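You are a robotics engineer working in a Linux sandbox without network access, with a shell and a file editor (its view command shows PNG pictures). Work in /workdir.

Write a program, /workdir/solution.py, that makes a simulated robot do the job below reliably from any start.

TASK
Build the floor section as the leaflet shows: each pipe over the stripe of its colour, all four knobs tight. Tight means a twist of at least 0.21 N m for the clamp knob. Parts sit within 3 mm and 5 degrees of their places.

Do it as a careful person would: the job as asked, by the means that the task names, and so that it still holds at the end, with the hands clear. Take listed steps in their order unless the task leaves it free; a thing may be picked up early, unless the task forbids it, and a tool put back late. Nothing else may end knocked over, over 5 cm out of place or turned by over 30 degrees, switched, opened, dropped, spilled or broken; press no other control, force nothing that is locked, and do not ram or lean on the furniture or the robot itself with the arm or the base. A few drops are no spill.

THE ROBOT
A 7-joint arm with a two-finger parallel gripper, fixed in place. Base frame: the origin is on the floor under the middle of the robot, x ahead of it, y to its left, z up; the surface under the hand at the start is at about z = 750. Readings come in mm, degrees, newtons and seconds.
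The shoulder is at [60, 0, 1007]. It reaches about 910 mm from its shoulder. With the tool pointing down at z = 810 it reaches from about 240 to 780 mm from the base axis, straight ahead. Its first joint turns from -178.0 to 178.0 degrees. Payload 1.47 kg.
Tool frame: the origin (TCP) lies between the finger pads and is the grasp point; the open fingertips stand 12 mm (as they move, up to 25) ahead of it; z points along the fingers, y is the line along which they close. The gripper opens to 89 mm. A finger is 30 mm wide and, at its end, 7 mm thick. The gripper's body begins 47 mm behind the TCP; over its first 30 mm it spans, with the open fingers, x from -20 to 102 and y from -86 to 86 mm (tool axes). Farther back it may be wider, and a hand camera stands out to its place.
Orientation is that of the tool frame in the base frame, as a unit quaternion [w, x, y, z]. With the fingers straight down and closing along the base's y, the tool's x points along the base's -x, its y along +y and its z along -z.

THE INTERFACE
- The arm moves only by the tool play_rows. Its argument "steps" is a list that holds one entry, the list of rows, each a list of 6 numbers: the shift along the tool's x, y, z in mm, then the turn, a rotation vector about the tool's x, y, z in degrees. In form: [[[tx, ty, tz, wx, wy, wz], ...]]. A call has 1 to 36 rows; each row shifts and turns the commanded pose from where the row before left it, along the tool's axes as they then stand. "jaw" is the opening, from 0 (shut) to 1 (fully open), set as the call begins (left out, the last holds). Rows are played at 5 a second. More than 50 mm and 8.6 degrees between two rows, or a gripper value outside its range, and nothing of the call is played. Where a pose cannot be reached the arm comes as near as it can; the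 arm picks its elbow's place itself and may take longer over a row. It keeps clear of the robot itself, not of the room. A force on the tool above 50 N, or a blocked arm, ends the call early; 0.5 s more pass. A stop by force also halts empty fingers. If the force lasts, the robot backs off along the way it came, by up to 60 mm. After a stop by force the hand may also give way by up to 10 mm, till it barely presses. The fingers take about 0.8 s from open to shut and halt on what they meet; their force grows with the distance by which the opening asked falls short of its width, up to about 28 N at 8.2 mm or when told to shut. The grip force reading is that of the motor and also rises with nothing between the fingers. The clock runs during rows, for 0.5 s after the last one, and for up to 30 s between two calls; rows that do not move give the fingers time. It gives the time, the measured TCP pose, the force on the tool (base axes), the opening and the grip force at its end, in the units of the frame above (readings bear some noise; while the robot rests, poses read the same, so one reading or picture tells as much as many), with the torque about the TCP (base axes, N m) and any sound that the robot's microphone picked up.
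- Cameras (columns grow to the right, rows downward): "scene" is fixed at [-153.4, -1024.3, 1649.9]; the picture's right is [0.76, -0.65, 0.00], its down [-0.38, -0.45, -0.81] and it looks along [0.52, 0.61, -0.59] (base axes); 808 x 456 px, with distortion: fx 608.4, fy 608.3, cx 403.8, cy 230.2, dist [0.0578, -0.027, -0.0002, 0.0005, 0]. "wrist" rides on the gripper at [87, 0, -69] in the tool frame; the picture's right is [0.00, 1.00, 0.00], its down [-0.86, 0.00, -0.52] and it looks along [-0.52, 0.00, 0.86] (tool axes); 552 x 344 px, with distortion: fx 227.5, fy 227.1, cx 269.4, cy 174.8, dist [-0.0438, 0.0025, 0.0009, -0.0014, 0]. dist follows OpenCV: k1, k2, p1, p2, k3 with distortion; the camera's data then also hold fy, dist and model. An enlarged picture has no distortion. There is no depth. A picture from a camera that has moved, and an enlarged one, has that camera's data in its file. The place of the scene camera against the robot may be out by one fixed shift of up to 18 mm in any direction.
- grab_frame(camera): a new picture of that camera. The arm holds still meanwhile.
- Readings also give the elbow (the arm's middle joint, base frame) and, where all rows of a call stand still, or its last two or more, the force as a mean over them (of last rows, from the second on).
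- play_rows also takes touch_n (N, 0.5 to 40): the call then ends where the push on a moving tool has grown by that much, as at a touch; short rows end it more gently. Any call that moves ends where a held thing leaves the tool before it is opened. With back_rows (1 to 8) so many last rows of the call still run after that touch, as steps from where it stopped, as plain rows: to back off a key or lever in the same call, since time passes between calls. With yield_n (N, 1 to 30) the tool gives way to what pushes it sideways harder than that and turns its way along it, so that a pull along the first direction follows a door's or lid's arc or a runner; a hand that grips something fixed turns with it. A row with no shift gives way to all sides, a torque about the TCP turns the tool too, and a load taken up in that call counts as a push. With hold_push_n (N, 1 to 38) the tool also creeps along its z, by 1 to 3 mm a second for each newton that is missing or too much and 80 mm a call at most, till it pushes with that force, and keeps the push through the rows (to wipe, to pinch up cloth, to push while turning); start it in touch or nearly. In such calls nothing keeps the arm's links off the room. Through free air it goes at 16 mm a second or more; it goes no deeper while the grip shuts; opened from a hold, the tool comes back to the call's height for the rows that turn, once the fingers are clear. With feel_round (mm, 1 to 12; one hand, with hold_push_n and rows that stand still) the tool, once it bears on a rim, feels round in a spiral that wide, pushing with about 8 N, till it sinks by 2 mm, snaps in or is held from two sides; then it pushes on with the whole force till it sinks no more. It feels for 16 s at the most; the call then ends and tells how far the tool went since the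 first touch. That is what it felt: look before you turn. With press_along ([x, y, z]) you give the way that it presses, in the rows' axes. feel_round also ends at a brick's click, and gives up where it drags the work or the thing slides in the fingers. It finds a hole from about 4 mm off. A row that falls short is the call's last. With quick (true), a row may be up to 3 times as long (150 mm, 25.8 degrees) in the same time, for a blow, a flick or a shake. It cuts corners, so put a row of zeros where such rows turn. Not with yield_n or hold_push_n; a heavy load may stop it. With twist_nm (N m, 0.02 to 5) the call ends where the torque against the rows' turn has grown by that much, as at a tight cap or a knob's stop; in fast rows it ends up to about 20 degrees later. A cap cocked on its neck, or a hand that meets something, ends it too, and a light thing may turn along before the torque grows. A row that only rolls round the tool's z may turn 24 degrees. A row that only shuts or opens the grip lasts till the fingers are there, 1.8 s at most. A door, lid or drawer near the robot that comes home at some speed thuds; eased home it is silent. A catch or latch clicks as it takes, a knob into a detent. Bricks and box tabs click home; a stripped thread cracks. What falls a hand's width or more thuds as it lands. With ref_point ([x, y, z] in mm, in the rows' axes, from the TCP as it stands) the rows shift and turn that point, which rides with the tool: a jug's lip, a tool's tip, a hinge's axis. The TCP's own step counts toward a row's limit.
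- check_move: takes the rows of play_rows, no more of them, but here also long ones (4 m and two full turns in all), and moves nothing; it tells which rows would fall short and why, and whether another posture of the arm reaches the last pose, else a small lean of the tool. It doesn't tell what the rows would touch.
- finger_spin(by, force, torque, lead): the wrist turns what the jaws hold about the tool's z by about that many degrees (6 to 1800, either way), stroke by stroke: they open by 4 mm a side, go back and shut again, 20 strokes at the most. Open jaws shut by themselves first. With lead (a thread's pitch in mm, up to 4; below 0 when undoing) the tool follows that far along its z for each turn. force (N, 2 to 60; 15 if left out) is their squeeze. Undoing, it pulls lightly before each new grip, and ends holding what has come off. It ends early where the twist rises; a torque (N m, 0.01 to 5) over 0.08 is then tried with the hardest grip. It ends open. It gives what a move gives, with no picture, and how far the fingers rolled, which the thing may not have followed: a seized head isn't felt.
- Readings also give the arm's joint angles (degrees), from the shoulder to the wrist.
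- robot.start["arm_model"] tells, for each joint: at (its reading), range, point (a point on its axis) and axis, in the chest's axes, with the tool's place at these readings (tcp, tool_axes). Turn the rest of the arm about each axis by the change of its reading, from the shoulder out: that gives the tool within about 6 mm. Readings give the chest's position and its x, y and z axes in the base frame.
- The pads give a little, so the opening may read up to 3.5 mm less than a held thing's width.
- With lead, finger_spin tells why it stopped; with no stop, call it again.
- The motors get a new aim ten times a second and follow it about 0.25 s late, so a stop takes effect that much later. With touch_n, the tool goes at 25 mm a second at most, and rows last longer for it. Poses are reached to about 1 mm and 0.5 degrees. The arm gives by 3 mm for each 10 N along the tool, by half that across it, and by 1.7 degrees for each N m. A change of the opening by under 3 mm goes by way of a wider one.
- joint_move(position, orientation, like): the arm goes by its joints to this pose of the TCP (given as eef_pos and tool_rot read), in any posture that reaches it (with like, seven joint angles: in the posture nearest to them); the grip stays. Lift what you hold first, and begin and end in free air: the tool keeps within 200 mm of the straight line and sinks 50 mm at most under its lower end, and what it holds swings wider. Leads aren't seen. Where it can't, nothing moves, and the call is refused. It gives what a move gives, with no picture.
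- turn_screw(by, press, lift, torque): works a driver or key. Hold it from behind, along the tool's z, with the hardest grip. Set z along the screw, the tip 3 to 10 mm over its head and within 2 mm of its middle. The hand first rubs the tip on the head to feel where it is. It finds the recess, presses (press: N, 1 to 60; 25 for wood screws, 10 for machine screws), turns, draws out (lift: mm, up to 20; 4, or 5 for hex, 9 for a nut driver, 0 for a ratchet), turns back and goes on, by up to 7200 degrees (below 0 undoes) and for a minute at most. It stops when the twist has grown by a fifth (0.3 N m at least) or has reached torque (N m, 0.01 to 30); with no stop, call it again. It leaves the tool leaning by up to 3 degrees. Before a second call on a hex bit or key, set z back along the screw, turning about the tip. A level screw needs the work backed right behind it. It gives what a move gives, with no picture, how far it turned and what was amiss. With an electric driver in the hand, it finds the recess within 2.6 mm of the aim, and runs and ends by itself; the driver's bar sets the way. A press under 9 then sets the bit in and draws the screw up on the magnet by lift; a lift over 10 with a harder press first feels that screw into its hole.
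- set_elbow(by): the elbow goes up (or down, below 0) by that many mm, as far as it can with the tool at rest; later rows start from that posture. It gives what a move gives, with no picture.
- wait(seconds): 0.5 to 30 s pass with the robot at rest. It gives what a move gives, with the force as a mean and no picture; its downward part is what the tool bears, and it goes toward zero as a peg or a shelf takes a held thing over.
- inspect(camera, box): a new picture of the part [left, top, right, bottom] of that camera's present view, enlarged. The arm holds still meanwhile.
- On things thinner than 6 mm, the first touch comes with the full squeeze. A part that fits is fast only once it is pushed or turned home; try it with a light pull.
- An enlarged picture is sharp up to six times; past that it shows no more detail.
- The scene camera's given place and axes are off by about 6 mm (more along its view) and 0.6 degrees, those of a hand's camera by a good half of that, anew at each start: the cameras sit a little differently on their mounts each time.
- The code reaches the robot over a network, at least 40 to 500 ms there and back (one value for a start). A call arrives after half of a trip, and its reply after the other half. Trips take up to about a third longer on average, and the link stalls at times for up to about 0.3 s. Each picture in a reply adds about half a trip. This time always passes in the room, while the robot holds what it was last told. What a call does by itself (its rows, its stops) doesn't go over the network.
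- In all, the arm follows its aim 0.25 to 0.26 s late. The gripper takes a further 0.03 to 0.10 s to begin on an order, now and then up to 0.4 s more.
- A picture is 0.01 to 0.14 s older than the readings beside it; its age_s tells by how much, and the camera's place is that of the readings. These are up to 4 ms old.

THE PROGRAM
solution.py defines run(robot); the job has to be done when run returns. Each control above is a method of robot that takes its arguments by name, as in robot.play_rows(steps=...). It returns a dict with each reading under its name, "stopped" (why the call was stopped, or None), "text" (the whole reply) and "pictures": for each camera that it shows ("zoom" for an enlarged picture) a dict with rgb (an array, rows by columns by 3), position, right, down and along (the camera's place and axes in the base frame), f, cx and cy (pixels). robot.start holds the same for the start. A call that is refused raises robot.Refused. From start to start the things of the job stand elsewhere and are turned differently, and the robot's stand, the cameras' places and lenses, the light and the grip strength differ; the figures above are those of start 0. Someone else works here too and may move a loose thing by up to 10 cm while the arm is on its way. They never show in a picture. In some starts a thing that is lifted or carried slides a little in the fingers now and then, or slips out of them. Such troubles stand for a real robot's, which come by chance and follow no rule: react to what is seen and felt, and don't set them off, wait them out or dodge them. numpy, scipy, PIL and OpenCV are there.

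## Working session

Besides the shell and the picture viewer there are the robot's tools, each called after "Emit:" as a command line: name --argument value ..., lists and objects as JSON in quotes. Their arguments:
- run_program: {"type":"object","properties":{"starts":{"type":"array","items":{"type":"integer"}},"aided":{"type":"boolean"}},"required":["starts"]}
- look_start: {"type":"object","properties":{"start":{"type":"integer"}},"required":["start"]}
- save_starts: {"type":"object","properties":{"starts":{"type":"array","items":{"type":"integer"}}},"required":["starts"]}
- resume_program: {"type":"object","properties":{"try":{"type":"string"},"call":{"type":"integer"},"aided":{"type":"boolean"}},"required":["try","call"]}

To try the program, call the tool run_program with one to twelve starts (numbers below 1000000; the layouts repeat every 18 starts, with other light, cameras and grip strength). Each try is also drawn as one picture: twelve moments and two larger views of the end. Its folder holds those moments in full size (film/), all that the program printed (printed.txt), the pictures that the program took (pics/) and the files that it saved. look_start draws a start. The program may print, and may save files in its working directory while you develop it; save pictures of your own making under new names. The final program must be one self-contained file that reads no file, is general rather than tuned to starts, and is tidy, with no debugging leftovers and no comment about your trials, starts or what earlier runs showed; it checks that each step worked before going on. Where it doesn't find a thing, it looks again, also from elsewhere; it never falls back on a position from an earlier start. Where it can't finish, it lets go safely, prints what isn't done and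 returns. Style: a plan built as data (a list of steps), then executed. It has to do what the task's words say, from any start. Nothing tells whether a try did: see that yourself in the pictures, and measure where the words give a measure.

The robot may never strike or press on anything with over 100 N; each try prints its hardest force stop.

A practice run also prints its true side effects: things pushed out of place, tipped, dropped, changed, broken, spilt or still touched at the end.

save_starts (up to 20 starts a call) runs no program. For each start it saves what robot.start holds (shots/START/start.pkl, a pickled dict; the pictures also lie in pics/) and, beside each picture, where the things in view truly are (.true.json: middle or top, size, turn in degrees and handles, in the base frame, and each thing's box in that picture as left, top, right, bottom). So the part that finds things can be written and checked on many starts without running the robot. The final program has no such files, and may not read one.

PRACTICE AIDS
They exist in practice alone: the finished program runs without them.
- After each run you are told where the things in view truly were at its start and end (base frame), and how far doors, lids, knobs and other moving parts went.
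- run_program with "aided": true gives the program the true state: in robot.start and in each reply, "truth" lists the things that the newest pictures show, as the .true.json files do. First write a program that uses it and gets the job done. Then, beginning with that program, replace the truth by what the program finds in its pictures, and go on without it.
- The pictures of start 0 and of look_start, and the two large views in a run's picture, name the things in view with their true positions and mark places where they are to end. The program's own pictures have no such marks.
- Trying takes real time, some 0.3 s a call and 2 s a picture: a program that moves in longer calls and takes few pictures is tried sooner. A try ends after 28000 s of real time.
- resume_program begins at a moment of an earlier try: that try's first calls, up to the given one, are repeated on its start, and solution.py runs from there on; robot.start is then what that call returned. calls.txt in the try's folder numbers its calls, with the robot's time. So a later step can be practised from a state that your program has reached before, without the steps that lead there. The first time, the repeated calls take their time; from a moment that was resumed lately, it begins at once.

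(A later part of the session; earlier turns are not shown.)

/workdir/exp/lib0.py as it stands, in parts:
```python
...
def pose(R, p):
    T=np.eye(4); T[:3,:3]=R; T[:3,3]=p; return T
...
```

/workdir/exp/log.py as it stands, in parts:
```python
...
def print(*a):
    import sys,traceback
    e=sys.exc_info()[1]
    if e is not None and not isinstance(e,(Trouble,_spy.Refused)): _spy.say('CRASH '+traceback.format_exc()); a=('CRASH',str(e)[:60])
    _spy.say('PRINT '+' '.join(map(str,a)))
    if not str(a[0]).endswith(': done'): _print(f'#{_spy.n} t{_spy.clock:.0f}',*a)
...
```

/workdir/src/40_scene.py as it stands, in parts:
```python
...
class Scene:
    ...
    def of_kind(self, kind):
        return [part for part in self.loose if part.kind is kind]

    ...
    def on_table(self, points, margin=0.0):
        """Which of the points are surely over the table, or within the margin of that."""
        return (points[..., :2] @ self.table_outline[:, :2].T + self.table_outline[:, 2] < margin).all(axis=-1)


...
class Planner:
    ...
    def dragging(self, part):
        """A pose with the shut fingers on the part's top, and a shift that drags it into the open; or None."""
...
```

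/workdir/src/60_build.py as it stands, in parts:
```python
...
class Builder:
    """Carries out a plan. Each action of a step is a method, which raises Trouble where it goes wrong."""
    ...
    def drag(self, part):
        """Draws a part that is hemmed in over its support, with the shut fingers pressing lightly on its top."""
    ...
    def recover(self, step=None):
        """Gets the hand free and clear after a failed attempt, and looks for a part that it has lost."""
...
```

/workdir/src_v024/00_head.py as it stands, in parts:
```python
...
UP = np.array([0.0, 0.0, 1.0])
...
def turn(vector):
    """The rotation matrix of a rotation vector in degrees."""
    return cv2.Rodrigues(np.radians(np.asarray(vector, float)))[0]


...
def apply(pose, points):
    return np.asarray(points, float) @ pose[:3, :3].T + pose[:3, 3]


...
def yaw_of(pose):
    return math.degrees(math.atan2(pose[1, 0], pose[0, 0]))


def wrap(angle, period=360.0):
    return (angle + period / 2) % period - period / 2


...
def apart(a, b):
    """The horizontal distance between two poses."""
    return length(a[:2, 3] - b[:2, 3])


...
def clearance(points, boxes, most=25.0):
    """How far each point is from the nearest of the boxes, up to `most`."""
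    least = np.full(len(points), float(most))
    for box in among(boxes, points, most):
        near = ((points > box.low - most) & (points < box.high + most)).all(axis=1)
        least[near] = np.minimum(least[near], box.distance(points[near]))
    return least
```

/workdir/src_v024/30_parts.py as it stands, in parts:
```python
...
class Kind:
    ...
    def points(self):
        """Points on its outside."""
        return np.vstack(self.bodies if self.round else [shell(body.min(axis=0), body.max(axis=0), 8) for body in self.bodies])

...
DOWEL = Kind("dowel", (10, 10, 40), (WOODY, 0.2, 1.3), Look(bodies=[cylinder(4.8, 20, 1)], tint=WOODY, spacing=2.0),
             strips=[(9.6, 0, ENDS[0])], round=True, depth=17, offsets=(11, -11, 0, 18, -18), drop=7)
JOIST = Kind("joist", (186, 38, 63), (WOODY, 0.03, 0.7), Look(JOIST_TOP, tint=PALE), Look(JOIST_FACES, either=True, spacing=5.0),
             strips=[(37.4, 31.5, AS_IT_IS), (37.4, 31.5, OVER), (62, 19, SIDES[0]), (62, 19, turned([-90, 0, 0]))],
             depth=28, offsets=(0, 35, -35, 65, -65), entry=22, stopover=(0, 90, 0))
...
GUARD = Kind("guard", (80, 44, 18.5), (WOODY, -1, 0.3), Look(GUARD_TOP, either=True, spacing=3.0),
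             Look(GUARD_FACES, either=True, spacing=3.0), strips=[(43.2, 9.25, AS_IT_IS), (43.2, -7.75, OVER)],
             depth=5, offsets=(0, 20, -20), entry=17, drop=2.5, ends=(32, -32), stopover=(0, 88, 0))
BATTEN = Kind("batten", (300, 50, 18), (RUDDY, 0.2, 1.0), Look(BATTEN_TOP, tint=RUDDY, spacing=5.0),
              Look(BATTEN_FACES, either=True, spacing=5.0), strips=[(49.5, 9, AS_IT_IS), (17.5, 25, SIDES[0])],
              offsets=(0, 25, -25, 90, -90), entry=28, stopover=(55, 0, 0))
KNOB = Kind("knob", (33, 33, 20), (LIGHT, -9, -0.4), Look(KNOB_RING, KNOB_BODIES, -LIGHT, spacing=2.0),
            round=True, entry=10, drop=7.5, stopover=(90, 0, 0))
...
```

```bash
cd /workdir; cat > exp/dragt.py <<'EOF'

def _dx(s,plan):
    sc,pl=s.scene,s.planner
    def shifts(part,boxes):
        pts=apply(part.pose,part.kind.points())
        ways=[turn([0,0,y])[:,0] for y in range(0,360,15)]
        sc_=lambda w:min(clearance(pts+w*r+3*UP,boxes,60).min() for r in (15,30,45,60))
        for w in sorted(ways,key=sc_,reverse=True):
            if sc.on_table(pts+w*45).all(): yield w*45
    pl.shifts_to_open=shifts
    for kind in (JOIST,KNOB,GUARD,BATTEN,DOWEL):
        part=sc.of_kind(kind)[0]; before=part.pose.copy()
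        try:
            plan_=pl.dragging(part)
            print('drag',kind.name,before[:3,3],None if plan_ is None else plan_[1])
            s.drag(part)
            now=min(sc.of_kind(kind),key=lambda p:apart(p.pose,before))
            print('  moved',(now.pose-before)[:3,3],'yaw',round(wrap(yaw_of(now.pose)-yaw_of(before),180)),'up',round(now.pose[2,2],2))
        except Trouble as e: print('  trouble',e); s.recover()
Builder.execute=_dx
EOF
sh exp/build.sh exp/log.py exp/dragt.py; cat exp/keep.sh; cat src/30_parts.py
```

```text
# keeps the pictures of a run where a restart does not remove them
cd /workdir; for d in runs/$1_*; do mkdir -p data/$(basename $d); cp -l $d/pics/*zoom* data/$(basename $d)/ 2>/dev/null || cp $d/pics/*zoom* data/$(basename $d)/; done


# ----------------------------------------------------------------------------- the kit

TABLE = 750.0  # roughly; the true height is felt
BASE_THICKNESS = 26.0
STUD_HEIGHT = 91.0
JOIST_ROWS = (-125.0, 0.0, 125.0)
HOLES = [(x, y) for x in JOIST_ROWS for y in (60.0, -60.0)]
BATTEN_ROWS = (68.0, -68.0)
STUDS = [(x, y) for y in BATTEN_ROWS for x in (-60.0, 60.0)]
STRIPE_ROWS = (-18.0, 18.0)  # red, blue


def cylinder(radius, half, chamfer=0.0):
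    return np.vstack([ring(r, s * z) for r, z in ((radius, half - chamfer), (radius - chamfer, half)) for s in (-1, 1)])


def knob_rim(z, inset=0.0):
    angle = np.radians(np.add.outer(np.arange(0, 360, 60), [-14, -7, 0, 7, 14]).ravel())
    radius = np.tile([15.9, 16.75, 17.0, 16.75, 15.9], 6) - inset
    return np.c_[radius * np.cos(angle), radius * np.sin(angle), 0 * angle + z]


def turned(*vectors):
    """The pose after these turns, each about the axes that the one before has left."""
    return frame(rotation=functools.reduce(np.matmul, map(turn, vectors), np.eye(3)))


def faces(lines, *poses):
    return [line.placed(pose) for pose in poses for line in lines]


def slab(x, y, z, *tints):
    return Line(rectangle(-x, x, -y, y, z), *tints)


def bores(radius, z, middles):
    return [Line(ring(radius, z, middle, 16)[::-1]) for middle in middles]


def stripes(*tints):
    return [Line(rectangle(-100, 100, y - 6, y + 6, 0), tint, tint) for y, tint in zip(STRIPE_ROWS, tints)]


AS_IT_IS, OVER = turned(), turned([180, 0, 0])
SIDES = turned([90, 0, 0]), turned([0, 0, 180], [90, 0, 0])
ENDS = turned([0, 90, 0]), turned([0, -90, 0])
RESTS = AS_IT_IS, OVER, *SIDES, *ENDS

STRIPES = Look(stripes(RUDDY, BLUISH), spacing=3.0)
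BASE = Look(stripes(-GREEN, -GREEN) + [slab(150, 95, 0, PALE)] + bores(6.2, 0, HOLES))
STUD_TOPS = [Line(ring(3, STUD_HEIGHT, middle, 12), ANY, ANY) for middle in STUDS]
HOLE = Look([Line(ring(6.2, -2, count=32)[::-1])])  # in the axes of a seated dowel
LEAFLET = Look(bodies=[np.array([[x, y, z] for x, z in ((0, 0), (150, 260)) for y in (-210, 210)], float)], tint=BLUISH)

JOIST_TOP = [Line(rectangle(a, b, -18.7, 18.7, 31.5), PALE, PALE) for a, b in ((-92.4, -26.6), (-9.4, 9.4), (26.6, 92.4))]
JOIST_SIDE = Line(np.array([[x, y, 19] for x, y in [
    (-92.5, -31), (92.5, -31), (92.5, 31), (26.6, 31), (26.6, 14.5), (9.4, 14.5), (9.4, 31),
    (-9.4, 31), (-9.4, 14.5), (-26.6, 14.5), (-26.6, 31), (-92.5, 31), (-92.5, -31)]]))
JOIST_FACES = (JOIST_TOP + faces([JOIST_SIDE], *SIDES) + faces([slab(31, 18.7, 93)], *ENDS)
               + faces([slab(92.4, 18.7, 31.5)] + bores(6.2, 31.5, [(-60, 0), (60, 0)]), OVER))
GUARD_TOP = [slab(39.8, 21.6, 9.25, ANY, ANY)]
GUARD_LEGS = [Line(rectangle(x, x + 12, y, y + 1.5, 9.25)) for x in (-40, 28) for y in (-21.6, 20.1)]
GUARD_BODIES = [corners((-40, -22, 7.25), (40, 22, 9.25))] + [corners((x, y, -9.25), (x + 12, y + 2, 7.25))
                                                              for x in (-40, 28) for y in (-22, 20)]
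GUARD_END = Line(np.array([[x, y, 40] for x, y in [(-9.25, -21.6), (9.25, -21.6), (9.25, -20.1), (-7.75, -20.1), (-7.75, 20.1),
                                                   (9.25, 20.1), (9.25, 21.6), (-9.25, 21.6), (-9.25, -21.6)]]))
GUARD_FACES = (GUARD_TOP + faces([slab(39.8, 21.6, -7.75)] + GUARD_LEGS, OVER)
               + faces([GUARD_END], ENDS[0], turned([0, 0, 180]) @ ENDS[0]))
BATTEN_TOP = [slab(149.7, 24.75, 9, RUDDY)] + bores(5.5, 9, [(-60, 0), (60, 0)])
BATTEN_FACES = faces(BATTEN_TOP, AS_IT_IS, OVER) + faces([slab(149.7, 8.75, 25)], *SIDES)
KNOB_BODIES = [np.vstack([knob_rim(9.6, 1.5), knob_rim(8.1), knob_rim(-1.2), knob_rim(-2.6, 1.5)]), cylinder(10, 4) - 6 * UP]
KNOB_RING = [Line(ring(6.2, 10, count=20), PALE, PALE), Line(ring(4.05, 10, count=12)[::-1], PALE, PALE)]


@dataclass(eq=False)
class Kind:
    """A kind of part. Its axes: z up as it stands in the section, x along its greatest width."""
    name: str
    size: tuple
    shade: tuple            # (tint, least, most): its colour against the table's
    look: Look              # as it stands upright
    all_round: Look = None  # as it lies any way, if that is another
    strips: tuple = ()      # its long faces: (width, their height over its middle, its turn when they face up)
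    round: bool = False     # about its z
    depth: float = 12.0     # how far the fingertips reach down its sides
    offsets: tuple = (0,)   # where along it the fingers may take hold, the best first
    entry: float = 18.0     # how far above its seat it first meets the section
    drop: float = 0.0       # how far above its seat it may be let go
    rolls: tuple = (0,)     # how far the hand may roll about its x to take it
    ends: tuple = ()        # the offsets that serve when it has fallen over, if those are others
    stopover: tuple = ()    # the turn from upright in which it is set down if one move can't right it

    def box(self, pose, margin=0.0):
        half = np.divide(self.size, 2) + margin
        return (Rod if self in PIPES else Box)(pose, -half, half)

    def points(self):
        """Points on its outside."""
        return np.vstack(self.bodies if self.round else [shell(body.min(axis=0), body.max(axis=0), 8) for body in self.bodies])

    def bodies(self):
        """The convex pieces that it is made of, the main one first."""
        half = np.divide(self.size, 2)
        return GUARD_BODIES if self is GUARD else self.look.bodies or [corners(-half, half)]

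    def skin(self):
        """Points spread evenly over its faces, and their normals, each as long as half the area that it stands for."""
        hulls, random, count = [ConvexHull(body) for body in self.bodies], np.random.default_rng(0), 120
        triangles = np.concatenate([hull.points[hull.simplices] for hull in hulls])
        areas = np.linalg.norm(np.cross(triangles[:, 1] - triangles[:, 0], triangles[:, 2] - triangles[:, 0]), axis=1) / 2
        chosen = random.choice(len(areas), 30 * count, p=areas / areas.sum())
        points = (random.dirichlet([1, 1, 1], len(chosen))[..., None] * triangles[chosen]).sum(axis=1)
        normals = np.concatenate([hull.equations[:, :3] for hull in hulls])[chosen]
        order = np.lexsort([points[:, np.argmax(self.size)], np.abs(normals).argmax(axis=1)])[15::30]
        return points[order], normals[order] * areas.sum() / count / 2

    def twins(self, pose):
        """The pose, and those in which the part has much the same outline."""
        flip = frame([0, 0, np.ptp(self.bodies[0][:, 2]) + 2 * self.bodies[0][:, 2].min()]) @ OVER
        spins = [AS_IT_IS, turned([0, 0, 30])] if self is KNOB else [AS_IT_IS]
        return [pose @ side @ spin for side in ([AS_IT_IS, flip] if self in (JOIST, GUARD, KNOB) else [AS_IT_IS]) for spin in spins]

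    def plain(self, pose):
        """Of the poses that are all one for this kind, the one that is nearest to upright."""
        if self in (DOWEL, BATTEN) and pose[2, 2] < 0:
            pose = pose @ OVER
        if self in PIPES:
            return pose @ turned([math.degrees(math.atan2(-pose[2, 1], pose[2, 2])), 0, 0])
        if self is DOWEL or (self is KNOB and abs(pose[2, 2]) < 0.95):
            spin, step = math.degrees(math.atan2(pose[2, 1], pose[2, 0])), 60 if self is KNOB else 1e-6
            return pose @ turned([0, 0, spin - wrap(spin - 90, step) - 90])
        return pose

    def turns(self):
        """The turns after which it sits in the same way."""
        yaws = range(0, 360, 15 if self.round else 180)
        return [turned([0, 0, yaw], [flip, 0, 0]) for flip in ((0, 180) if self in (DOWEL, BATTEN) else (0,)) for yaw in yaws]


DOWEL = Kind("dowel", (10, 10, 40), (WOODY, 0.2, 1.3), Look(bodies=[cylinder(4.8, 20, 1)], tint=WOODY, spacing=2.0),
             strips=[(9.6, 0, ENDS[0])], round=True, depth=17, offsets=(11, -11, 0, 18, -18), drop=7)
JOIST = Kind("joist", (186, 38, 63), (WOODY, 0.03, 0.7), Look(JOIST_TOP, tint=PALE), Look(JOIST_FACES, either=True, spacing=5.0),
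             strips=[(37.4, 31.5, AS_IT_IS), (37.4, 31.5, OVER), (62, 19, SIDES[0]), (62, 19, turned([-90, 0, 0]))],
             depth=28, offsets=(0, 35, -35, 65, -65), entry=22, stopover=(0, 90, 0))
RED_PIPE, BLUE_PIPE = PIPES = [
    Kind(name, (320, 16, 16), (tint, 0.6, 9), Look(bodies=[cylinder(8, 160)[:, ::-1]], tint=tint, spacing=3.0),
         strips=[(16, 0, AS_IT_IS)], offsets=(74, -74, 48, -48, 140, -140), entry=17, rolls=(0, 12, -12, 24, -24))
    for name, tint in (("red pipe", RUDDY), ("blue pipe", BLUISH))]
GUARD = Kind("guard", (80, 44, 18.5), (WOODY, -1, 0.3), Look(GUARD_TOP, either=True, spacing=3.0),
             Look(GUARD_FACES, either=True, spacing=3.0), strips=[(43.2, 9.25, AS_IT_IS), (43.2, -7.75, OVER)],
             depth=5, offsets=(0, 20, -20), entry=17, drop=2.5, ends=(32, -32), stopover=(0, 88, 0))
BATTEN = Kind("batten", (300, 50, 18), (RUDDY, 0.2, 1.0), Look(BATTEN_TOP, tint=RUDDY, spacing=5.0),
              Look(BATTEN_FACES, either=True, spacing=5.0), strips=[(49.5, 9, AS_IT_IS), (17.5, 25, SIDES[0])],
              offsets=(0, 25, -25, 90, -90), entry=28, stopover=(55, 0, 0))
KNOB = Kind("knob", (33, 33, 20), (LIGHT, -9, -0.4), Look(KNOB_RING, KNOB_BODIES, -LIGHT, spacing=2.0),
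            round=True, entry=10, drop=7.5, stopover=(90, 0, 0))
KIT = {RED_PIPE: 1, BLUE_PIPE: 1, JOIST: 3, BATTEN: 2, GUARD: 3, KNOB: 4, DOWEL: 6}

# The dowel holder and the pipe rest: their blocks, measured from the middle of their tops, and their other lines.
FIXTURES = [([((-92, -18, -20), (92, 18, 0))], bores(5.8, 0, [(x, 0) for x in range(-75, 76, 30)])),
            ([((-102, -6, -16), (102, 6, -11))] + [((x - 8, low, -16), (x + 8, high, 0)) for x in (-110, 110)
                                                   for low, high in ((-40, -33), (-13.5, 13.5), (33, 40))], [])]


@dataclass(eq=False)
class Part:
    kind: Kind
    pose: np.ndarray
    sure: bool = True  # whether it was seen clearly

    def box(self, margin=0.0):
        return self.kind.box(self.pose, margin)

    def upright(self):
        return self.pose[2, 2] > 0.995

    def look(self):
        return self.kind.look if self.upright() else self.kind.all_round or self.kind.look

    def lies_under(self, box):
        half, rising = np.multiply(self.kind.size, 0.38), np.abs(self.pose[2, :3]).argmax()
        low, high = -half, half.copy()
        low[rising] = high[rising] = self.kind.size[rising] / 2 * np.sign(self.pose[2, rising])
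        top = apply(self.pose, shell(low, high, 8))
        return min(box.distance(top + UP * rise).min() for rise in range(0, 60, 10)) < -1.5


@dataclass(eq=False)
class Step:
    """Does one thing with the part that belongs in a seat, a pose in the axes of the base's top face."""
    action: str
    name: str
    kind: Kind = None
    seat: np.ndarray = None


def leaflet_plan():
    """The steps of the leaflet, in its order."""
    stages = [(DOWEL, [level([x, y, 2]) for x, y in HOLES]),
              (JOIST, [level([x, 0, 31.5], 90) for x in JOIST_ROWS]),
              (RED_PIPE, [level([0, STRIPE_ROWS[0], 54])]),
              (BLUE_PIPE, [level([0, STRIPE_ROWS[1], 54])]),
              (GUARD, [level([x, 0, 56], 90) for x in JOIST_ROWS]),
              (BATTEN, [level([0, y, 72]) for y in BATTEN_ROWS]),
              (KNOB, [level([x, y, 91]) for x, y in STUDS])]
    steps = []
    for kind, seats in stages:
        steps += [Step("fit", f"{kind.name} {number}", kind, seat) for number, seat in enumerate(seats, 1)]
        steps += [Step("inspect", "pipes and guards")] * (kind is GUARD)
    steps += [Step("tighten", step.name, step.kind, step.seat) for step in steps if step.kind is KNOB]
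    return steps + [Step("inspect", "the section")]
```

Emit:
run_program --starts '[0,1]' --aided true

```text
start 0: the program ran to its end; ended at 362 s after 165 calls; force stops 0; side effects: none; picture: runs/025_start0/film.png
truly, at the start (base frame, mm): floor section base middle [568.0, -47.0, 808.0], turned -85.0 degrees; fluted dowel middle [420.0, 187.0, 770.0], turned 3.0 degrees; fluted dowel middle [442.0, 423.0, 770.0], turned -107.0 degrees; fluted dowel middle [760.0, 332.0, 770.0], turned -59.0 degrees; fluted dowel middle [492.0, 447.0, 770.0], turned 45.0 degrees; fluted dowel middle [474.0, 250.0, 770.0], turned 153.0 degrees; fluted dowel middle [555.0, 413.0, 770.0], turned -50.0 degrees; notched joist middle [542.0, 167.0, 781.0], turned -86.0 degrees; pipe guard middle [486.0, -413.0, 759.0], turned -95.0 degrees; notched joist middle [643.0, 257.0, 781.0], turned 78.0 degrees; pipe guard middle [647.0, -545.0, 759.0], turned 123.0 degrees; notched joist middle [615.0, 341.0, 781.0], turned -92.0 degrees; pipe guard middle [468.0, -507.0, 759.0], turned 6.0 degrees; red pipe middle [350.0, -45.0, 766.0], turned -90.0 degrees; blue pipe middle [396.0, -45.0, 766.0], turned -90.0 degrees; floor batten middle [516.0, -256.0, 759.0], turned -4.0 degrees
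truly, at the end (base frame, mm): floor section base middle [568.0, -47.0, 808.0], turned -85.0 degrees; fluted dowel middle [420.0, 187.0, 770.0], turned 3.0 degrees; fluted dowel middle [442.0, 423.0, 770.0], turned -107.0 degrees; fluted dowel middle [760.0, 332.0, 770.0], turned -59.0 degrees; fluted dowel middle [492.0, 447.0, 770.0], turned 45.0 degrees; fluted dowel middle [474.0, 250.0, 770.0], turned 153.0 degrees; fluted dowel middle [541.0, 414.0, 755.0], turned -83.0 degrees; notched joist middle [542.0, 167.0, 781.0], turned -86.0 degrees; pipe guard middle [486.0, -413.0, 759.0], turned -95.0 degrees; notched joist middle [685.0, 257.0, 781.0], turned 78.0 degrees; pipe guard middle [647.0, -545.0, 759.0], turned 123.0 degrees; notched joist middle [615.0, 341.0, 781.0], turned -92.0 degrees; pipe guard middle [469.0, -547.0, 759.0], turned 6.0 degrees; red pipe middle [350.0, -45.0, 766.0], turned -90.0 degrees; blue pipe middle [396.0, -45.0, 766.0], turned -90.0 degrees; floor batten middle [473.0, -257.0, 759.0], turned -4.0 degrees
#57 t86 drag joist [642.9 257.6 781.4] [45.  0.  0.]
#74 t150   moved [42.4 -0.9  0. ] yaw 0 up 1.0
#74 t150 drag knob [419.2 265.2 759.9] [ 22.5 -39.    0. ]
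#100 t212   moved [ 17.  -29.2   7.4] yaw 9 up -0.74
#100 t212 drag guard [ 468.4 -506.7  759.1] [ -0. -45.   0.]
#116 t254   moved [  0.9 -40.1   0. ] yaw 0 up 1.0
#116 t254 drag batten [ 516.6 -256.3  758.9] [-45.   0.   0.]
#134 t293   moved [-43.8  -0.8   0. ] yaw 0 up 1.0
#134 t293 drag dowel [555.4 413.3 769.9] [-43.5 -11.6   0. ]
#164 t358   moved [-14.8   0.7 -15.2] yaw 32 up -0.0
#165 t362 Not done: fit dowel 1, fit dowel 2, fit dowel 3, fit dowel 4, fit dowel 5, fit dowel 6, fit joist 1, fit joist 2, fit joist 3, fit red pipe 1, fit blue pipe 1, fit guard 1, fit guard 2, fit guard 3, inspect pipes and guards, fit batten 1, fit batten 2, fit knob 1, fit knob 2, fit knob 3, fit knob 4, tighten knob 1, tighten knob 2, tighten knob 3, tighten knob 4, inspect the section
calls 165 pics 58 clock 362.4 cpu 106

start 1: the program ran to its end; ended at 360 s after 156 calls; force stops 0; side effects: none; picture: runs/025_start1/film.png
truly, at the start (base frame, mm): floor section base middle [499.0, -110.0, 808.0], turned 90.0 degrees; fluted dowel middle [217.0, 127.0, 770.0], turned -100.0 degrees; fluted dowel middle [294.0, 356.0, 770.0], turned -5.0 degrees; fluted dowel middle [376.0, -116.0, 770.0], turned -79.0 degrees; fluted dowel middle [336.0, -18.0, 770.0], turned 15.0 degrees; fluted dowel middle [301.0, 428.0, 770.0], turned -19.0 degrees; fluted dowel middle [229.0, 275.0, 770.0], turned 160.0 degrees; notched joist middle [409.0, 128.0, 781.0], turned -85.0 degrees; pipe guard middle [664.0, -425.0, 759.0], turned -81.0 degrees; notched joist middle [471.0, 223.0, 781.0], turned -89.0 degrees; pipe guard middle [413.0, -502.0, 759.0], turned 62.0 degrees; notched joist middle [539.0, 390.0, 781.0], turned -42.0 degrees; pipe guard middle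 [279.0, -508.0, 759.0], turned 137.0 degrees; red pipe middle [250.0, -95.0, 766.0], turned -90.0 degrees; blue pipe middle [296.0, -95.0, 766.0], turned -90.0 degrees; floor batten middle [415.0, -303.0, 759.0], turned 0.0 degrees
truly, at the end (base frame, mm): floor section base middle [499.0, -110.0, 808.0], turned 90.0 degrees; fluted dowel middle [217.0, 127.0, 770.0], turned -100.0 degrees; fluted dowel middle [283.0, 362.0, 755.0], turned 63.0 degrees; fluted dowel middle [301.0, 428.0, 770.0], turned -19.0 degrees; fluted dowel middle [229.0, 275.0, 770.0], turned 160.0 degrees; notched joist middle [453.0, 139.0, 781.0], turned -85.0 degrees; pipe guard middle [664.0, -425.0, 759.0], turned -81.0 degrees; notched joist middle [471.0, 223.0, 781.0], turned -89.0 degrees; pipe guard middle [446.0, -521.0, 759.0], turned 62.0 degrees; notched joist middle [539.0, 390.0, 781.0], turned -42.0 degrees; pipe guard middle [279.0, -508.0, 759.0], turned 137.0 degrees; red pipe middle [250.0, -95.0, 766.0], turned -90.0 degrees; blue pipe middle [296.0, -95.0, 766.0], turned -90.0 degrees; floor batten middle [373.0, -303.0, 759.0], turned 0.0 degrees; floor batten middle [415.0, -387.0, 759.0], turned 1.0 degrees; clamp knob middle [204.0, 58.0, 760.0], turned -171.0 degrees
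#59 t104 drag joist [409.4 128.  781.5] [43.5 11.6  0. ]
#76 t171   moved [43.6 10.8  0. ] yaw 0 up 1.0
#76 t171 drag knob [346.5 293.8 760. ] [43.5 11.6  0. ]
#92 t213   moved [36.6  9.   0. ] yaw 0 up 1.0
#92 t213 drag guard [ 413.  -501.9  759.2] [ 39.  -22.5   0. ]
#109 t257   moved [ 33. -19.   0.] yaw 0 up 1.0
#109 t257 drag batten [ 414.8 -302.7  759. ] [-45.   0.   0.]
#126 t297   moved [-41.7  -0.4   0. ] yaw 0 up 1.0
#126 t297 drag dowel [294.1 356.4 770. ] [-39.   22.5   0. ]
#155 t358   moved [-11.4   5.3 -15.2] yaw 26 up -0.0
#156 t360 Not done: fit dowel 1, fit dowel 2, fit dowel 3, fit dowel 4, fit dowel 5, fit dowel 6, fit joist 1, fit joist 2, fit joist 3, fit red pipe 1, fit blue pipe 1, fit guard 1, fit guard 2, fit guard 3, inspect pipes and guards, fit batten 1, fit batten 2, fit knob 1, fit knob 2, fit knob 3, fit knob 4, tighten knob 1, tighten knob 2, tighten knob 3, tighten knob 4, inspect the section
calls 156 pics 53 clock 359.6 cpu 113
```

```bash
cd /workdir; cat src/35_find.py
```

```text
# ----------------------------------------------------------------------------- finding things

class Chart:
    """A grid over a part of the table, in which views are laid over one another."""

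    def __init__(self, views, low, high, screens=(), step=2.0):
        self.views, self.low, self.high, self.screens, self.step = views, low, high, screens, step
        self.xy = np.stack(np.meshgrid(np.arange(low[0], high[0], step), np.arange(low[1], high[1], step)), axis=-1)

    def covers(self, pose):
        return bool((pose[:2, 3] > self.low).all() and (pose[:2, 3] < self.high).all())

    def cells(self, z):
        return np.dstack([self.xy, z + 0 * self.xy[..., 0]])

    def layers(self, z, tint):
        """For each view, how strong each cell would be in the tint if it were at the height z."""
        cells = self.cells(z)
        for view in self.views:
            layer = sample(view.tinted(tint), view.project(cells))
            seen = np.isfinite(layer)
            seen[seen] = ~hidden(view.eye, cells[seen], self.screens)
            yield np.where(seen, layer, np.nan)

    def peaks(self, score, apart_by, least, most):
        """The highest cells, so many mm apart."""
        score, size = np.nan_to_num(score).astype(np.float32), 2 * round(apart_by / self.step) + 1
        tops = np.argwhere((score >= cv2.dilate(score, np.ones((size, size)))) & (score > least))
        return sorted(map(tuple, tops), key=lambda cell: -score[cell])[:most]

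    def slopes(self, z, tint, power):
        """The direction of the edges at the height z as a complex number, the mean of all views."""
        total, count = 0, 0
        for layer in self.layers(z, tint):
            along_y, along_x = np.gradient(cv2.GaussianBlur(layer, (0, 0), 0.8))
            slope = along_x + 1j * along_y
            seen, slope = np.isfinite(slope), np.nan_to_num(slope)
            total, count = total + (slope / (np.abs(slope) + FAINT * 0.6)) ** power, count + seen
        return total / np.maximum(count, 1)

    def matches(self, look, z, period, most):
        """The best level poses at the height z for the lines of `look`, which repeat after a turn by `period`."""
        points, tints, power = look.marks[0], look.marks[3], 2 if look.either else 1
        spots, inward = points[:, 0] + 1j * points[:, 1], -look.outward[:, 0] - 1j * look.outward[:, 1]
        margin, (rows, columns) = int(np.abs(spots).max() / self.step) + 2, self.xy.shape[:2]
        fields = [(np.pad(self.slopes(z, tint, power).astype(np.complex64), margin), (tints == tint).all(axis=1))
                  for tint in np.unique(tints, axis=0)]
        best, best_yaw = np.full((rows, columns), -1.0, np.float32), np.zeros((rows, columns))
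        for yaw in np.arange(0, period, math.degrees(1.5 / margin)):
            spin, score = np.exp(1j * math.radians(yaw)), np.zeros((rows, columns), np.float32)
            for values, chosen in fields:
                for cell, normal in zip(np.round(spots[chosen] * spin / self.step), (inward[chosen] * spin) ** power):
                    x, y = int(cell.real) + margin, int(cell.imag) + margin
                    window = values[y:y + rows, x:x + columns]
                    score += window.real * np.float32(normal.real) + window.imag * np.float32(normal.imag)
            best_yaw[score > best] = yaw
            best = np.maximum(best, score)
        return [level([*self.xy[cell], z], best_yaw[cell]) for cell in self.peaks(best / len(points), 12, 0.1, most)]

    def blobs(self, z, tint, radius):
        """The points at the heights z where a patch of about that radius stands out in the tint, the clearest first."""
        total, count = 0, 0
        for layer in self.layers(z, tint):
            seen, size = np.isfinite(layer).astype(np.float32), 0.65 * radius / self.step
            inner, outer = (cv2.GaussianBlur(np.nan_to_num(layer), (0, 0), blur) / cv2.GaussianBlur(seen, (0, 0), blur).clip(1e-3)
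                            for blur in (size, 2 * size))
            total, count = total + seen * (inner - outer), count + seen
        cells = self.cells(z)
        return np.reshape([cells[cell] for cell in self.peaks(total / np.maximum(count, 1), radius, 0.012, 400)], (-1, 3))


def clarity(view, ends):
    """How clearly the view shows an edge along each of the lines; NaN where it can't tell."""
    spots = view.project(ends[:, :1] + (ends[:, 1:] - ends[:, :1]) * np.linspace(0.1, 0.9, 8)[:, None])
    normals = unit(spots[:, -1:] - spots[:, :1])[..., ::-1] * [1, -1]
    step = Look(either=True).contrast(view, spots, normals, None, 1.5)
    seen = np.isfinite(step).sum(axis=1)
    return np.nansum(step / (step + 3 * FAINT), axis=1) / np.where(seen > 3, seen, np.nan)


def matched_edges(one, two):
    """The lines in space that would explain a straight edge in each of the two views."""
    rays = [view.rays(view.segments) for view in (one, two)]
    planes = [unit(np.cross(pair[:, 0], pair[:, 1])) for pair in rays]
    i, j = np.nonzero(np.abs(planes[0] @ planes[1].T - 0.74) < 0.25)  # neither the same plane nor opposed

    def cut(view, pairs, other, normals):
        reach = (normals @ (other.eye - view.eye))[:, None] / ((pairs * normals[:, None]).sum(axis=2) + 1e-9)
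        return view.eye + pairs * reach.clip(0, 2000)[..., None]

    first, second = cut(one, rays[0][i], two, planes[1][j]), cut(two, rays[1][j], one, planes[0][i])
    way = first[:, 1:] - first[:, :1]
    shares = (((second - first[:, :1]) * way).sum(axis=2) / ((way ** 2).sum(axis=2) + 1e-9)).clip(0, 1)
    shared = (shares[:, 1] - shares[:, 0]) * np.linalg.norm(way[:, 0], axis=1)
    return (first[:, :1] + way * shares[..., None])[shared > 12]


def between_edges(ends, worth, width, size):
    """The strips of that width and at most that size that lie between two of the lines.

    Gives, the worthiest first, the pose of each and how far along it the middle of the whole may lie.
    """
    ways, middles = unit(ends[:, 1] - ends[:, 0]), ends.mean(axis=1)
    spans = np.linalg.norm(ends[:, 1] - ends[:, 0], axis=1)
    i, j = np.nonzero(np.triu(np.abs(ways @ ways.T) > 0.99, 1))
    x = unit(ways[i] * spans[i, None] ** 2 + ways[j] * (spans[j] ** 2 * np.sign((ways[i] * ways[j]).sum(axis=1)))[:, None])
    along = ((np.concatenate([ends[i], ends[j]], axis=1) - middles[i, None]) * x[:, None]).sum(axis=2)
    across = middles[j] - middles[i] - x * along[:, 2:].mean(axis=1, keepdims=True)
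    slack = size - np.ptp(along, axis=1)
    fits = (np.abs(np.linalg.norm(across, axis=1) - width) < 2.2 + width / 40) & (slack > -6)
    for k in sorted(np.flatnonzero(fits), key=lambda k: -worth[i[k]] * worth[j[k]]):
        z = unit(np.cross(x[k], across[k]))
        z = z if z[2] > 0 else -z
        middle = middles[i[k]] + across[k] / 2 + x[k] * (along[k].min() + along[k].max()) / 2
        yield frame(middle, np.c_[x[k], np.cross(z, x[k]), z]), max(slack[k], 0) / 2 + 3


def flattened(pose):
    """The pose, turned till the steepest of its axes is vertical."""
    rising = np.abs(pose[2, :3]).argmax()
    axis = pose[:3, rising] * np.sign(pose[2, rising])
    return frame(pose[:3, 3], turn(unit(np.cross(axis, UP)) * math.degrees(math.acos(min(axis[2], 1)))) @ pose[:3, :3])


def table_like(colours):
    """Which of the colours, given against the table's, could be the table in light or shade."""
    return (np.abs(colours @ WOODY) < 0.16) & (colours @ LIGHT > -0.65)


class Finder:
    """Finds parts in a set of views, beside what the scene already holds."""

    def __init__(self, views, scene, *without):
        self.views, self.scene, self.screens = views, scene, scene.boxes(*without)

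    def near(self, point, most=4):
        """The views that show the point best: steeply and closely."""
        def merit(view):
            return view.scale(point) * unit(view.eye - point)[2] ** 4
        return sorted((view for view in self.views if view.shows(point)), key=merit, reverse=True)[:most]

    def rated(self, ends, sources):
        """The lines that could be edges of a part, and their worth: their length, as far as other views bear them out."""
        heights = ends[..., 2] - self.scene.floor
        ends = ends[((heights > 0) & (heights < 200)).all(axis=1) & (np.abs(unit(ends[:, 1] - ends[:, 0])[:, 2]) < 0.75)]
        for view in sources:
            ends = ends[~hidden(view.eye, ends.mean(axis=1), self.screens)]
        if not len(ends):
            return ends, np.zeros(0)
        votes = np.array([np.where(hidden(view.eye, ends.mean(axis=1), self.screens), np.nan, clarity(view, ends))
                          for view in self.views if view not in sources] + [np.full(len(ends), 0.3)])
        return ends, np.nanmean(votes, axis=0) ** 2 * np.linalg.norm(ends[:, 1] - ends[:, 0], axis=1)

    def edges(self):
        """Lines in space that two views show, with their worth."""
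        found = [self.rated(matched_edges(*pair), pair) for pair in itertools.combinations(self.views, 2)
                 if pair[0].shows(pair[1].ground(pair[1].centre, self.scene.floor))]
        return [np.concatenate(column) for column in zip((np.zeros((0, 2, 3)), np.zeros(0)), *found)]

    def slid(self, kind, pose, slack):
        """The fit of a part that may lie anywhere within the slack along its length."""
        spans = np.eye(6)[np.argmax(kind.size)] * slack
        return locate(self.near(pose[:3, 3]), kind.all_round or kind.look, pose, spans, [2] * 6, pose[:3, :3], self.screens,
                      [3, 3, 3, 6, 3, 3])

    def flat_fits(self, kind, chart, strip, z):
        """Fits of the part as it would lie at the level z with that face up."""
        width, height, turn_up = strip
        size = max(kind.size)
        face = Look([slab(size / 2, width / 2, 0, kind.look.tint)], either=kind.look.either, spacing=1 + size / 40)
        poses = chart.matches(face, z + height - apply(turn_up, kind.points())[:, 2].min(), 180, 10 + 2 * KIT[kind])
        return [self.slid(kind, pose @ frame([0, 0, -height]) @ turn_up, size / 8) for pose in poses
                if clearance(pose[None, :3, 3], self.screens)[0] > 0]

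    def free_edges(self, chart):
        """The edges over the chart that belong to no known thing, the worthiest first, and their worth."""
        ends, worth = self.edges
        middles = ends.mean(axis=1)
        free = np.flatnonzero(((middles[:, :2] > chart.low) & (middles[:, :2] < chart.high)).all(axis=1)
                              & (clearance(middles, self.screens, 3) > 2))
        best = free[np.argsort(-worth[free])[:1200]]
        return ends[best], worth[best]

    def hinged_fits(self, chart, evidence):
        """Fits of a guard that shows only one long edge clearly: its plate is swung round each such edge."""
        seeds, tried, plate = [], [], Look([Line(rectangle(-39.8, 39.8, 0, 43.2, 0)[1:])], either=True, spacing=3.0)
        for start, end in self.free_edges(chart)[0]:
            middle, way = (start + end) / 2, unit(end - start)
            if len(seeds) < 150 and length(end - start) < 86 and not any(
                    abs(way @ other) > 0.98 and length(np.cross(middle - place, other)) < 3 and length(middle - place) < 30
                    for place, other, _ in seeds):
                seeds.append((middle, way, length(end - start)))
        for (middle, way, span), side, swing in itertools.product(seeds, (1, -1), (-36, 0, 36)):
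            across, twists = unit(np.cross(UP, way)), lattice([43 - span / 2, 0, 0, 16, 0, 0], [3, 1, 1, 8, 1, 1])
            hinge = frame(middle, np.c_[side * way, side * across, np.cross(way, across)]) @ turned([swing, 0, 0])
            scores = sweep(self.near(middle), plate, hinge, twists, 1.2, hinge[:3, :3], self.screens)
            pose = nudged(hinge, twists[scores.argmax()], hinge[:3, :3]) @ frame([0, 21.6, -8.25])
            points = apply(pose, GUARD_BODIES[0])
            if points[:, 2].min() > self.scene.floor - 4 and clearance(points * 0.8 + points.mean(axis=0) * 0.2, self.screens).min() > -1:
                tried.append((scores.max() + evidence.fill(self.near(middle), pose) / 2, pose))
        return [self.finished(GUARD, twin) for _, pose in sorted(tried, key=lambda item: -item[0])[:20] for twin in GUARD.twins(pose)]

    def leaning_fits(self, kind, chart):
        """Fits of the part with one of its long faces between two edges in space."""
        (ends, worth), fits = self.free_edges(chart), []
        for width, height, turn_up in kind.strips:
            kept = []
            for pose, slack in itertools.islice(between_edges(ends, worth, width, max(kind.size)), 1500):
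                if not height:
                    pose = kind.plain(pose @ turn_up) @ inverse(turn_up)
                if len(kept) < 25 and not any(
                        (np.abs((pose[:3, :3] * other[:3, :3]).sum(axis=0)) > [0.997, 0.98, 0]).all()
                        and (np.abs(apply(inverse(other), pose[:3, 3])) < [reach, 4, 5]).all() for other, reach in kept):
                    kept.append((pose, slack))
            fits += [self.slid(kind, pose @ frame([0, 0, -height]) @ turn_up, slack) for pose, slack in kept]
        return fits

    def dowel_fits(self, chart):
        """Fits of standing dowels, at patches of their size and colour."""
        points = chart.blobs(self.scene.level_under(chart.cells(self.scene.floor)) + 20, WOODY, 5)
        points = [point for point in points[clearance(points, self.screens) > 3] if self.coloured(DOWEL, frame(point))]
        return [locate(self.near(point), DOWEL.look, frame(point), [8, 8, 0, 0, 0, 0], [1] * 6, screens=self.screens)
                for point in points[:60]]

    def knob_fits(self, chart, z):
        """Fits of knobs at the dark discs above the level z."""
        discs = [pose for pose in chart.matches(Look([Line(ring(15.5, 0), -LIGHT)]), z + 15, 1, 60)
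                 if clearance(pose[None, :3, 3], self.screens)[0] > 3 and self.coloured(KNOB, pose)]
        upright = sorted((locate(self.near(disc[:3, 3]), KNOB.look, shifted(disc, -5 * UP), [12, 12, 0, 0, 0, 15], [2, 2, 1, 1, 1, 15],
                                 screens=self.screens) for disc in discs[:20]), key=Fit.merit, reverse=True)
        return upright + [fit for best in upright[:5] for fit in self.tumbled(best.pose[:3, 3])]

    def colour_poses(self, kind, chart, evidence, most):
        """Poses that cover the patches of the part's colour."""
        axis, poses = 2 if kind.round else 0, []
        for cloud in evidence.patches(chart, most + 2):
            kept = []
            for pose in evidence.climb(self.near(cloud.mean(axis=0), 5), cloud):
                if not any(length((pose - other)[:3, 3]) < 3 and abs(pose[:3, axis] @ other[:3, axis]) > 0.98 for other in kept):
                    kept.append(pose)
            poses += [twin for pose in kept[:3] for twin in kind.twins(pose)]
            poses += [fit.pose for fit in self.tumbled(kept[0][:3, 3])] if kind is KNOB else []
        return poses

    def edge_fits(self, kind, chart, evidence):
        """Lists of fits, for the likeliest ways to rest first."""
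        if kind is DOWEL:
            yield self.dowel_fits(chart)
        if kind is KNOB:
            for rise in (0, BASE_THICKNESS, 55, 85, 105):
                yield self.knob_fits(chart, self.scene.floor + rise)
        for strip, z in itertools.product(kind.strips, self.scene.levels(kind)):
            yield self.flat_fits(kind, chart, strip, z)
        if kind.strips:
            yield self.leaning_fits(kind, chart)
        if kind is GUARD:
            fine = Chart(chart.views, chart.low, chart.high, chart.screens, 1.0)
            yield [self.slid(kind, pose @ frame([0, 0, -40]) @ ENDS[1], 2) for z in self.scene.levels(kind)
                   for pose in fine.matches(Look([GUARD_END], spacing=2.0), z + 80, 360, 6)]
            yield self.hinged_fits(chart, evidence)

    def guesses(self, kind, chart, evidence, most):
        """Lists of rough poses: by colour, if the part's is known, and then by edges."""
        if evidence.maps:
            yield self.colour_poses(kind, chart, evidence, most)
        for fits in self.edge_fits(kind, chart, evidence):
            fits = [fit for fit in fits if fit.support > 0.35 and (kind is GUARD or self.coloured(kind, fit.pose))]
            yield [fit.pose for fit in sorted(fits, key=Fit.merit, reverse=True)[:8 + 4 * most]]

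    def tumbled(self, point):
        """The fits of a knob at about that point, for the ways it could be turned that match best."""
        views, shifts = self.near(point), lattice([6, 6, 6, 0, 0, 0], [3] * 6)
        tried = []
        for tilt, step in ((0, 360), (25, 60), (50, 30), (90, 30), (135, 45), (180, 360)):
            for yaw, spin in itertools.product(range(0, 360, step), (0, 30)):
                pose = frame(point) @ turned([0, 0, yaw], [0, tilt, 0], [0, 0, spin])
                scores = sweep(views, KNOB.look, pose, shifts, 2, screens=self.screens)
                tried.append((scores.max(), nudged(pose, shifts[scores.argmax()])))
        tried.sort(key=lambda item: -item[0])
        poses = [pose for _, pose in tried[:3]] + [next(pose for _, pose in tried if pose[2, 2] * sign > 0.99) for sign in (1, -1)]
        return [settle(views, KNOB.look, pose, [3, 3, 3, 12, 12, 20], 3, pose[:3, :3], self.screens) for pose in poses]

    def refit(self, part, span=4.0):
        """The fit of a part that may have been shifted and turned a little on its support."""
        swing = 30 if part.kind is KNOB else min(20, math.degrees(1.5 * span / max(part.kind.size[:2])))
        if part.kind is DOWEL:
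            swing = 0 if abs(part.pose[2, 2]) > 0.9 else 15
        return locate(self.near(part.pose[:3, 3]), part.look(), part.pose, [span, span, 0, 0, 0, swing],
                      [span / 4, span / 4, 1, 1, 1, max(swing / 6, 0.3)], screens=self.screens)

    def finished(self, kind, pose):
        """The exact fit from a rough pose; it is level where the part lies flat on the table or the base."""
        views, look, fit = self.near(pose[:3, 3]), kind.all_round or kind.look, Fit(pose, 0, 0)
        for reach in (3, 2):
            fit = settle(views, look, fit.pose, [3, 3, 3, 6, 4, 4], reach, fit.pose[:3, :3], self.screens)
        pose = kind.plain(fit.pose)
        flat = flattened(pose)
        gap = apply(flat, kind.points())[:, 2].min() - self.scene.level_under(pose[:3, 3])
        if abs(gap) < 4 and np.abs(apply(flat, kind.points()) - apply(pose, kind.points())).max() < 5:
            levelled = self.refit(Part(kind, shifted(flat, -gap * UP)), 2)
            if levelled.support > fit.support - 0.1:
                return Fit(levelled.pose, max(levelled.support, fit.support), fit.count)
        return Fit(pose, fit.support, fit.count)

    def coloured(self, kind, pose):
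        """Whether the views show the part's colour at the pose."""
        tint, least, most = kind.shade
        inside = apply(pose, np.outer(np.linspace(-0.4, 0.4, 9), np.diag(kind.size)[np.argmax(kind.size)]))
        shades = np.concatenate([np.zeros(0)] + [
            (view.colour(inside) - view.brightness() - self.scene.table_colour)[~hidden(view.eye, inside, self.screens)] @ tint
            for view in self.near(pose[:3, 3])])
        shades = shades[np.isfinite(shades)]
        return len(shades) > 0 and least < np.median(shades) < most

    def possible(self, kind, fit):
        """Whether the part rests on something there, cuts into nothing and doesn't owe its edges to another thing."""
        points, middle = apply(fit.pose, kind.points()), apply(fit.pose, kind.bodies[0].mean(axis=0))
        if not self.scene.on_table(middle, 120):
            return False
        height, gap = points[:, 2].min() - self.scene.floor, clearance(points, self.screens).min()
        if fit.support > 0.8 and fit.fill > 0.25:
            return points[self.scene.on_table(points), 2].min(initial=middle[2]) > self.scene.floor - 5
        edges = apply(fit.pose, (kind.all_round or kind.look).edges(self.near(fit.pose[:3, 3])[0], fit.pose)[0])
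        borrowed = np.sum(clearance(edges, self.screens) < 0.3) > 0.45 * len(edges) and fit.fill < 0.25
        return height > -5 and gap > -12 and min(height, gap) < 14 and clearance(middle[None], self.screens)[0] > 0 and not borrowed

    def credible(self, kind, fit, others):
        """Whether the fit is good enough, and is not one of those other parts once more."""
        if fit.score() < 0.68 or fit.fill <= -0.15 * (kind is GUARD) or fit.count <= 20 or not self.near(fit.pose[:3, 3]):
            return False
        shared = np.mean(clearance(apply(fit.pose, kind.skin[0]), [part.box() for part in others]) < 1.5)
        return shared < 0.4 and self.possible(kind, fit)

    def judged(self, fit, evidence):
        fit.fill = evidence.fill(self.near(fit.pose[:3, 3], 5), fit.pose)
        return fit

    def find(self, kind, chart, most, hints=()):
        """Up to so many parts of that kind on the chart. Sure ones are taken at once, doubtful ones at the end."""
        parts, fits, evidence = [], [], Evidence(self.views, self.scene, kind)

        def accept(least):
            for fit in sorted(fits, key=Fit.rank, reverse=True):
                if len(parts) < most and fit.support > least and self.credible(kind, fit, self.scene.placed(kind) + parts):
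                    parts.append(Part(kind, fit.pose, fit.support > 0.8 and fit.pose[2, 2] > 0.995))
                    parts[-1].fit = fit
                    self.screens = self.screens + [parts[-1].box(1)]

        for poses in itertools.chain([hints], self.guesses(kind, chart, evidence, most)):
            for pose in poses:
                fits.append(self.judged(self.finished(kind, pose), evidence))
                fits[-1].support -= 0.1 * sum(other.kind is kind and other.box().distance(fits[-1].pose[:3, 3]) < 0
                                              for other in self.scene.refuted)
            accept(0.88)
            if len(parts) == most:
                break
        accept(0.5)
        self.fits = fits
        return parts

    def fixture(self, blocks, lines, chart):
        """Boxes round the fixture that is made of these blocks, if the views show it."""
        look = Look([Line(rectangle(low[0], high[0], low[1], high[1], high[2]), RUDDY) for low, high in blocks] + lines, spacing=3.0)
        fits = [locate(self.near(pose[:3, 3]), look, pose, [6, 6, 0, 0, 0, 2], [1.5, 1.5, 1, 1, 1, 1], screens=self.screens)
                for pose in chart.matches(look, self.scene.floor - blocks[0][0][2], 180, 8)]
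        best = max(fits, key=Fit.merit, default=None)
        self.fit = best
        return [Box(best.pose, *block) for block in blocks] if best and best.support > 0.6 else []
```

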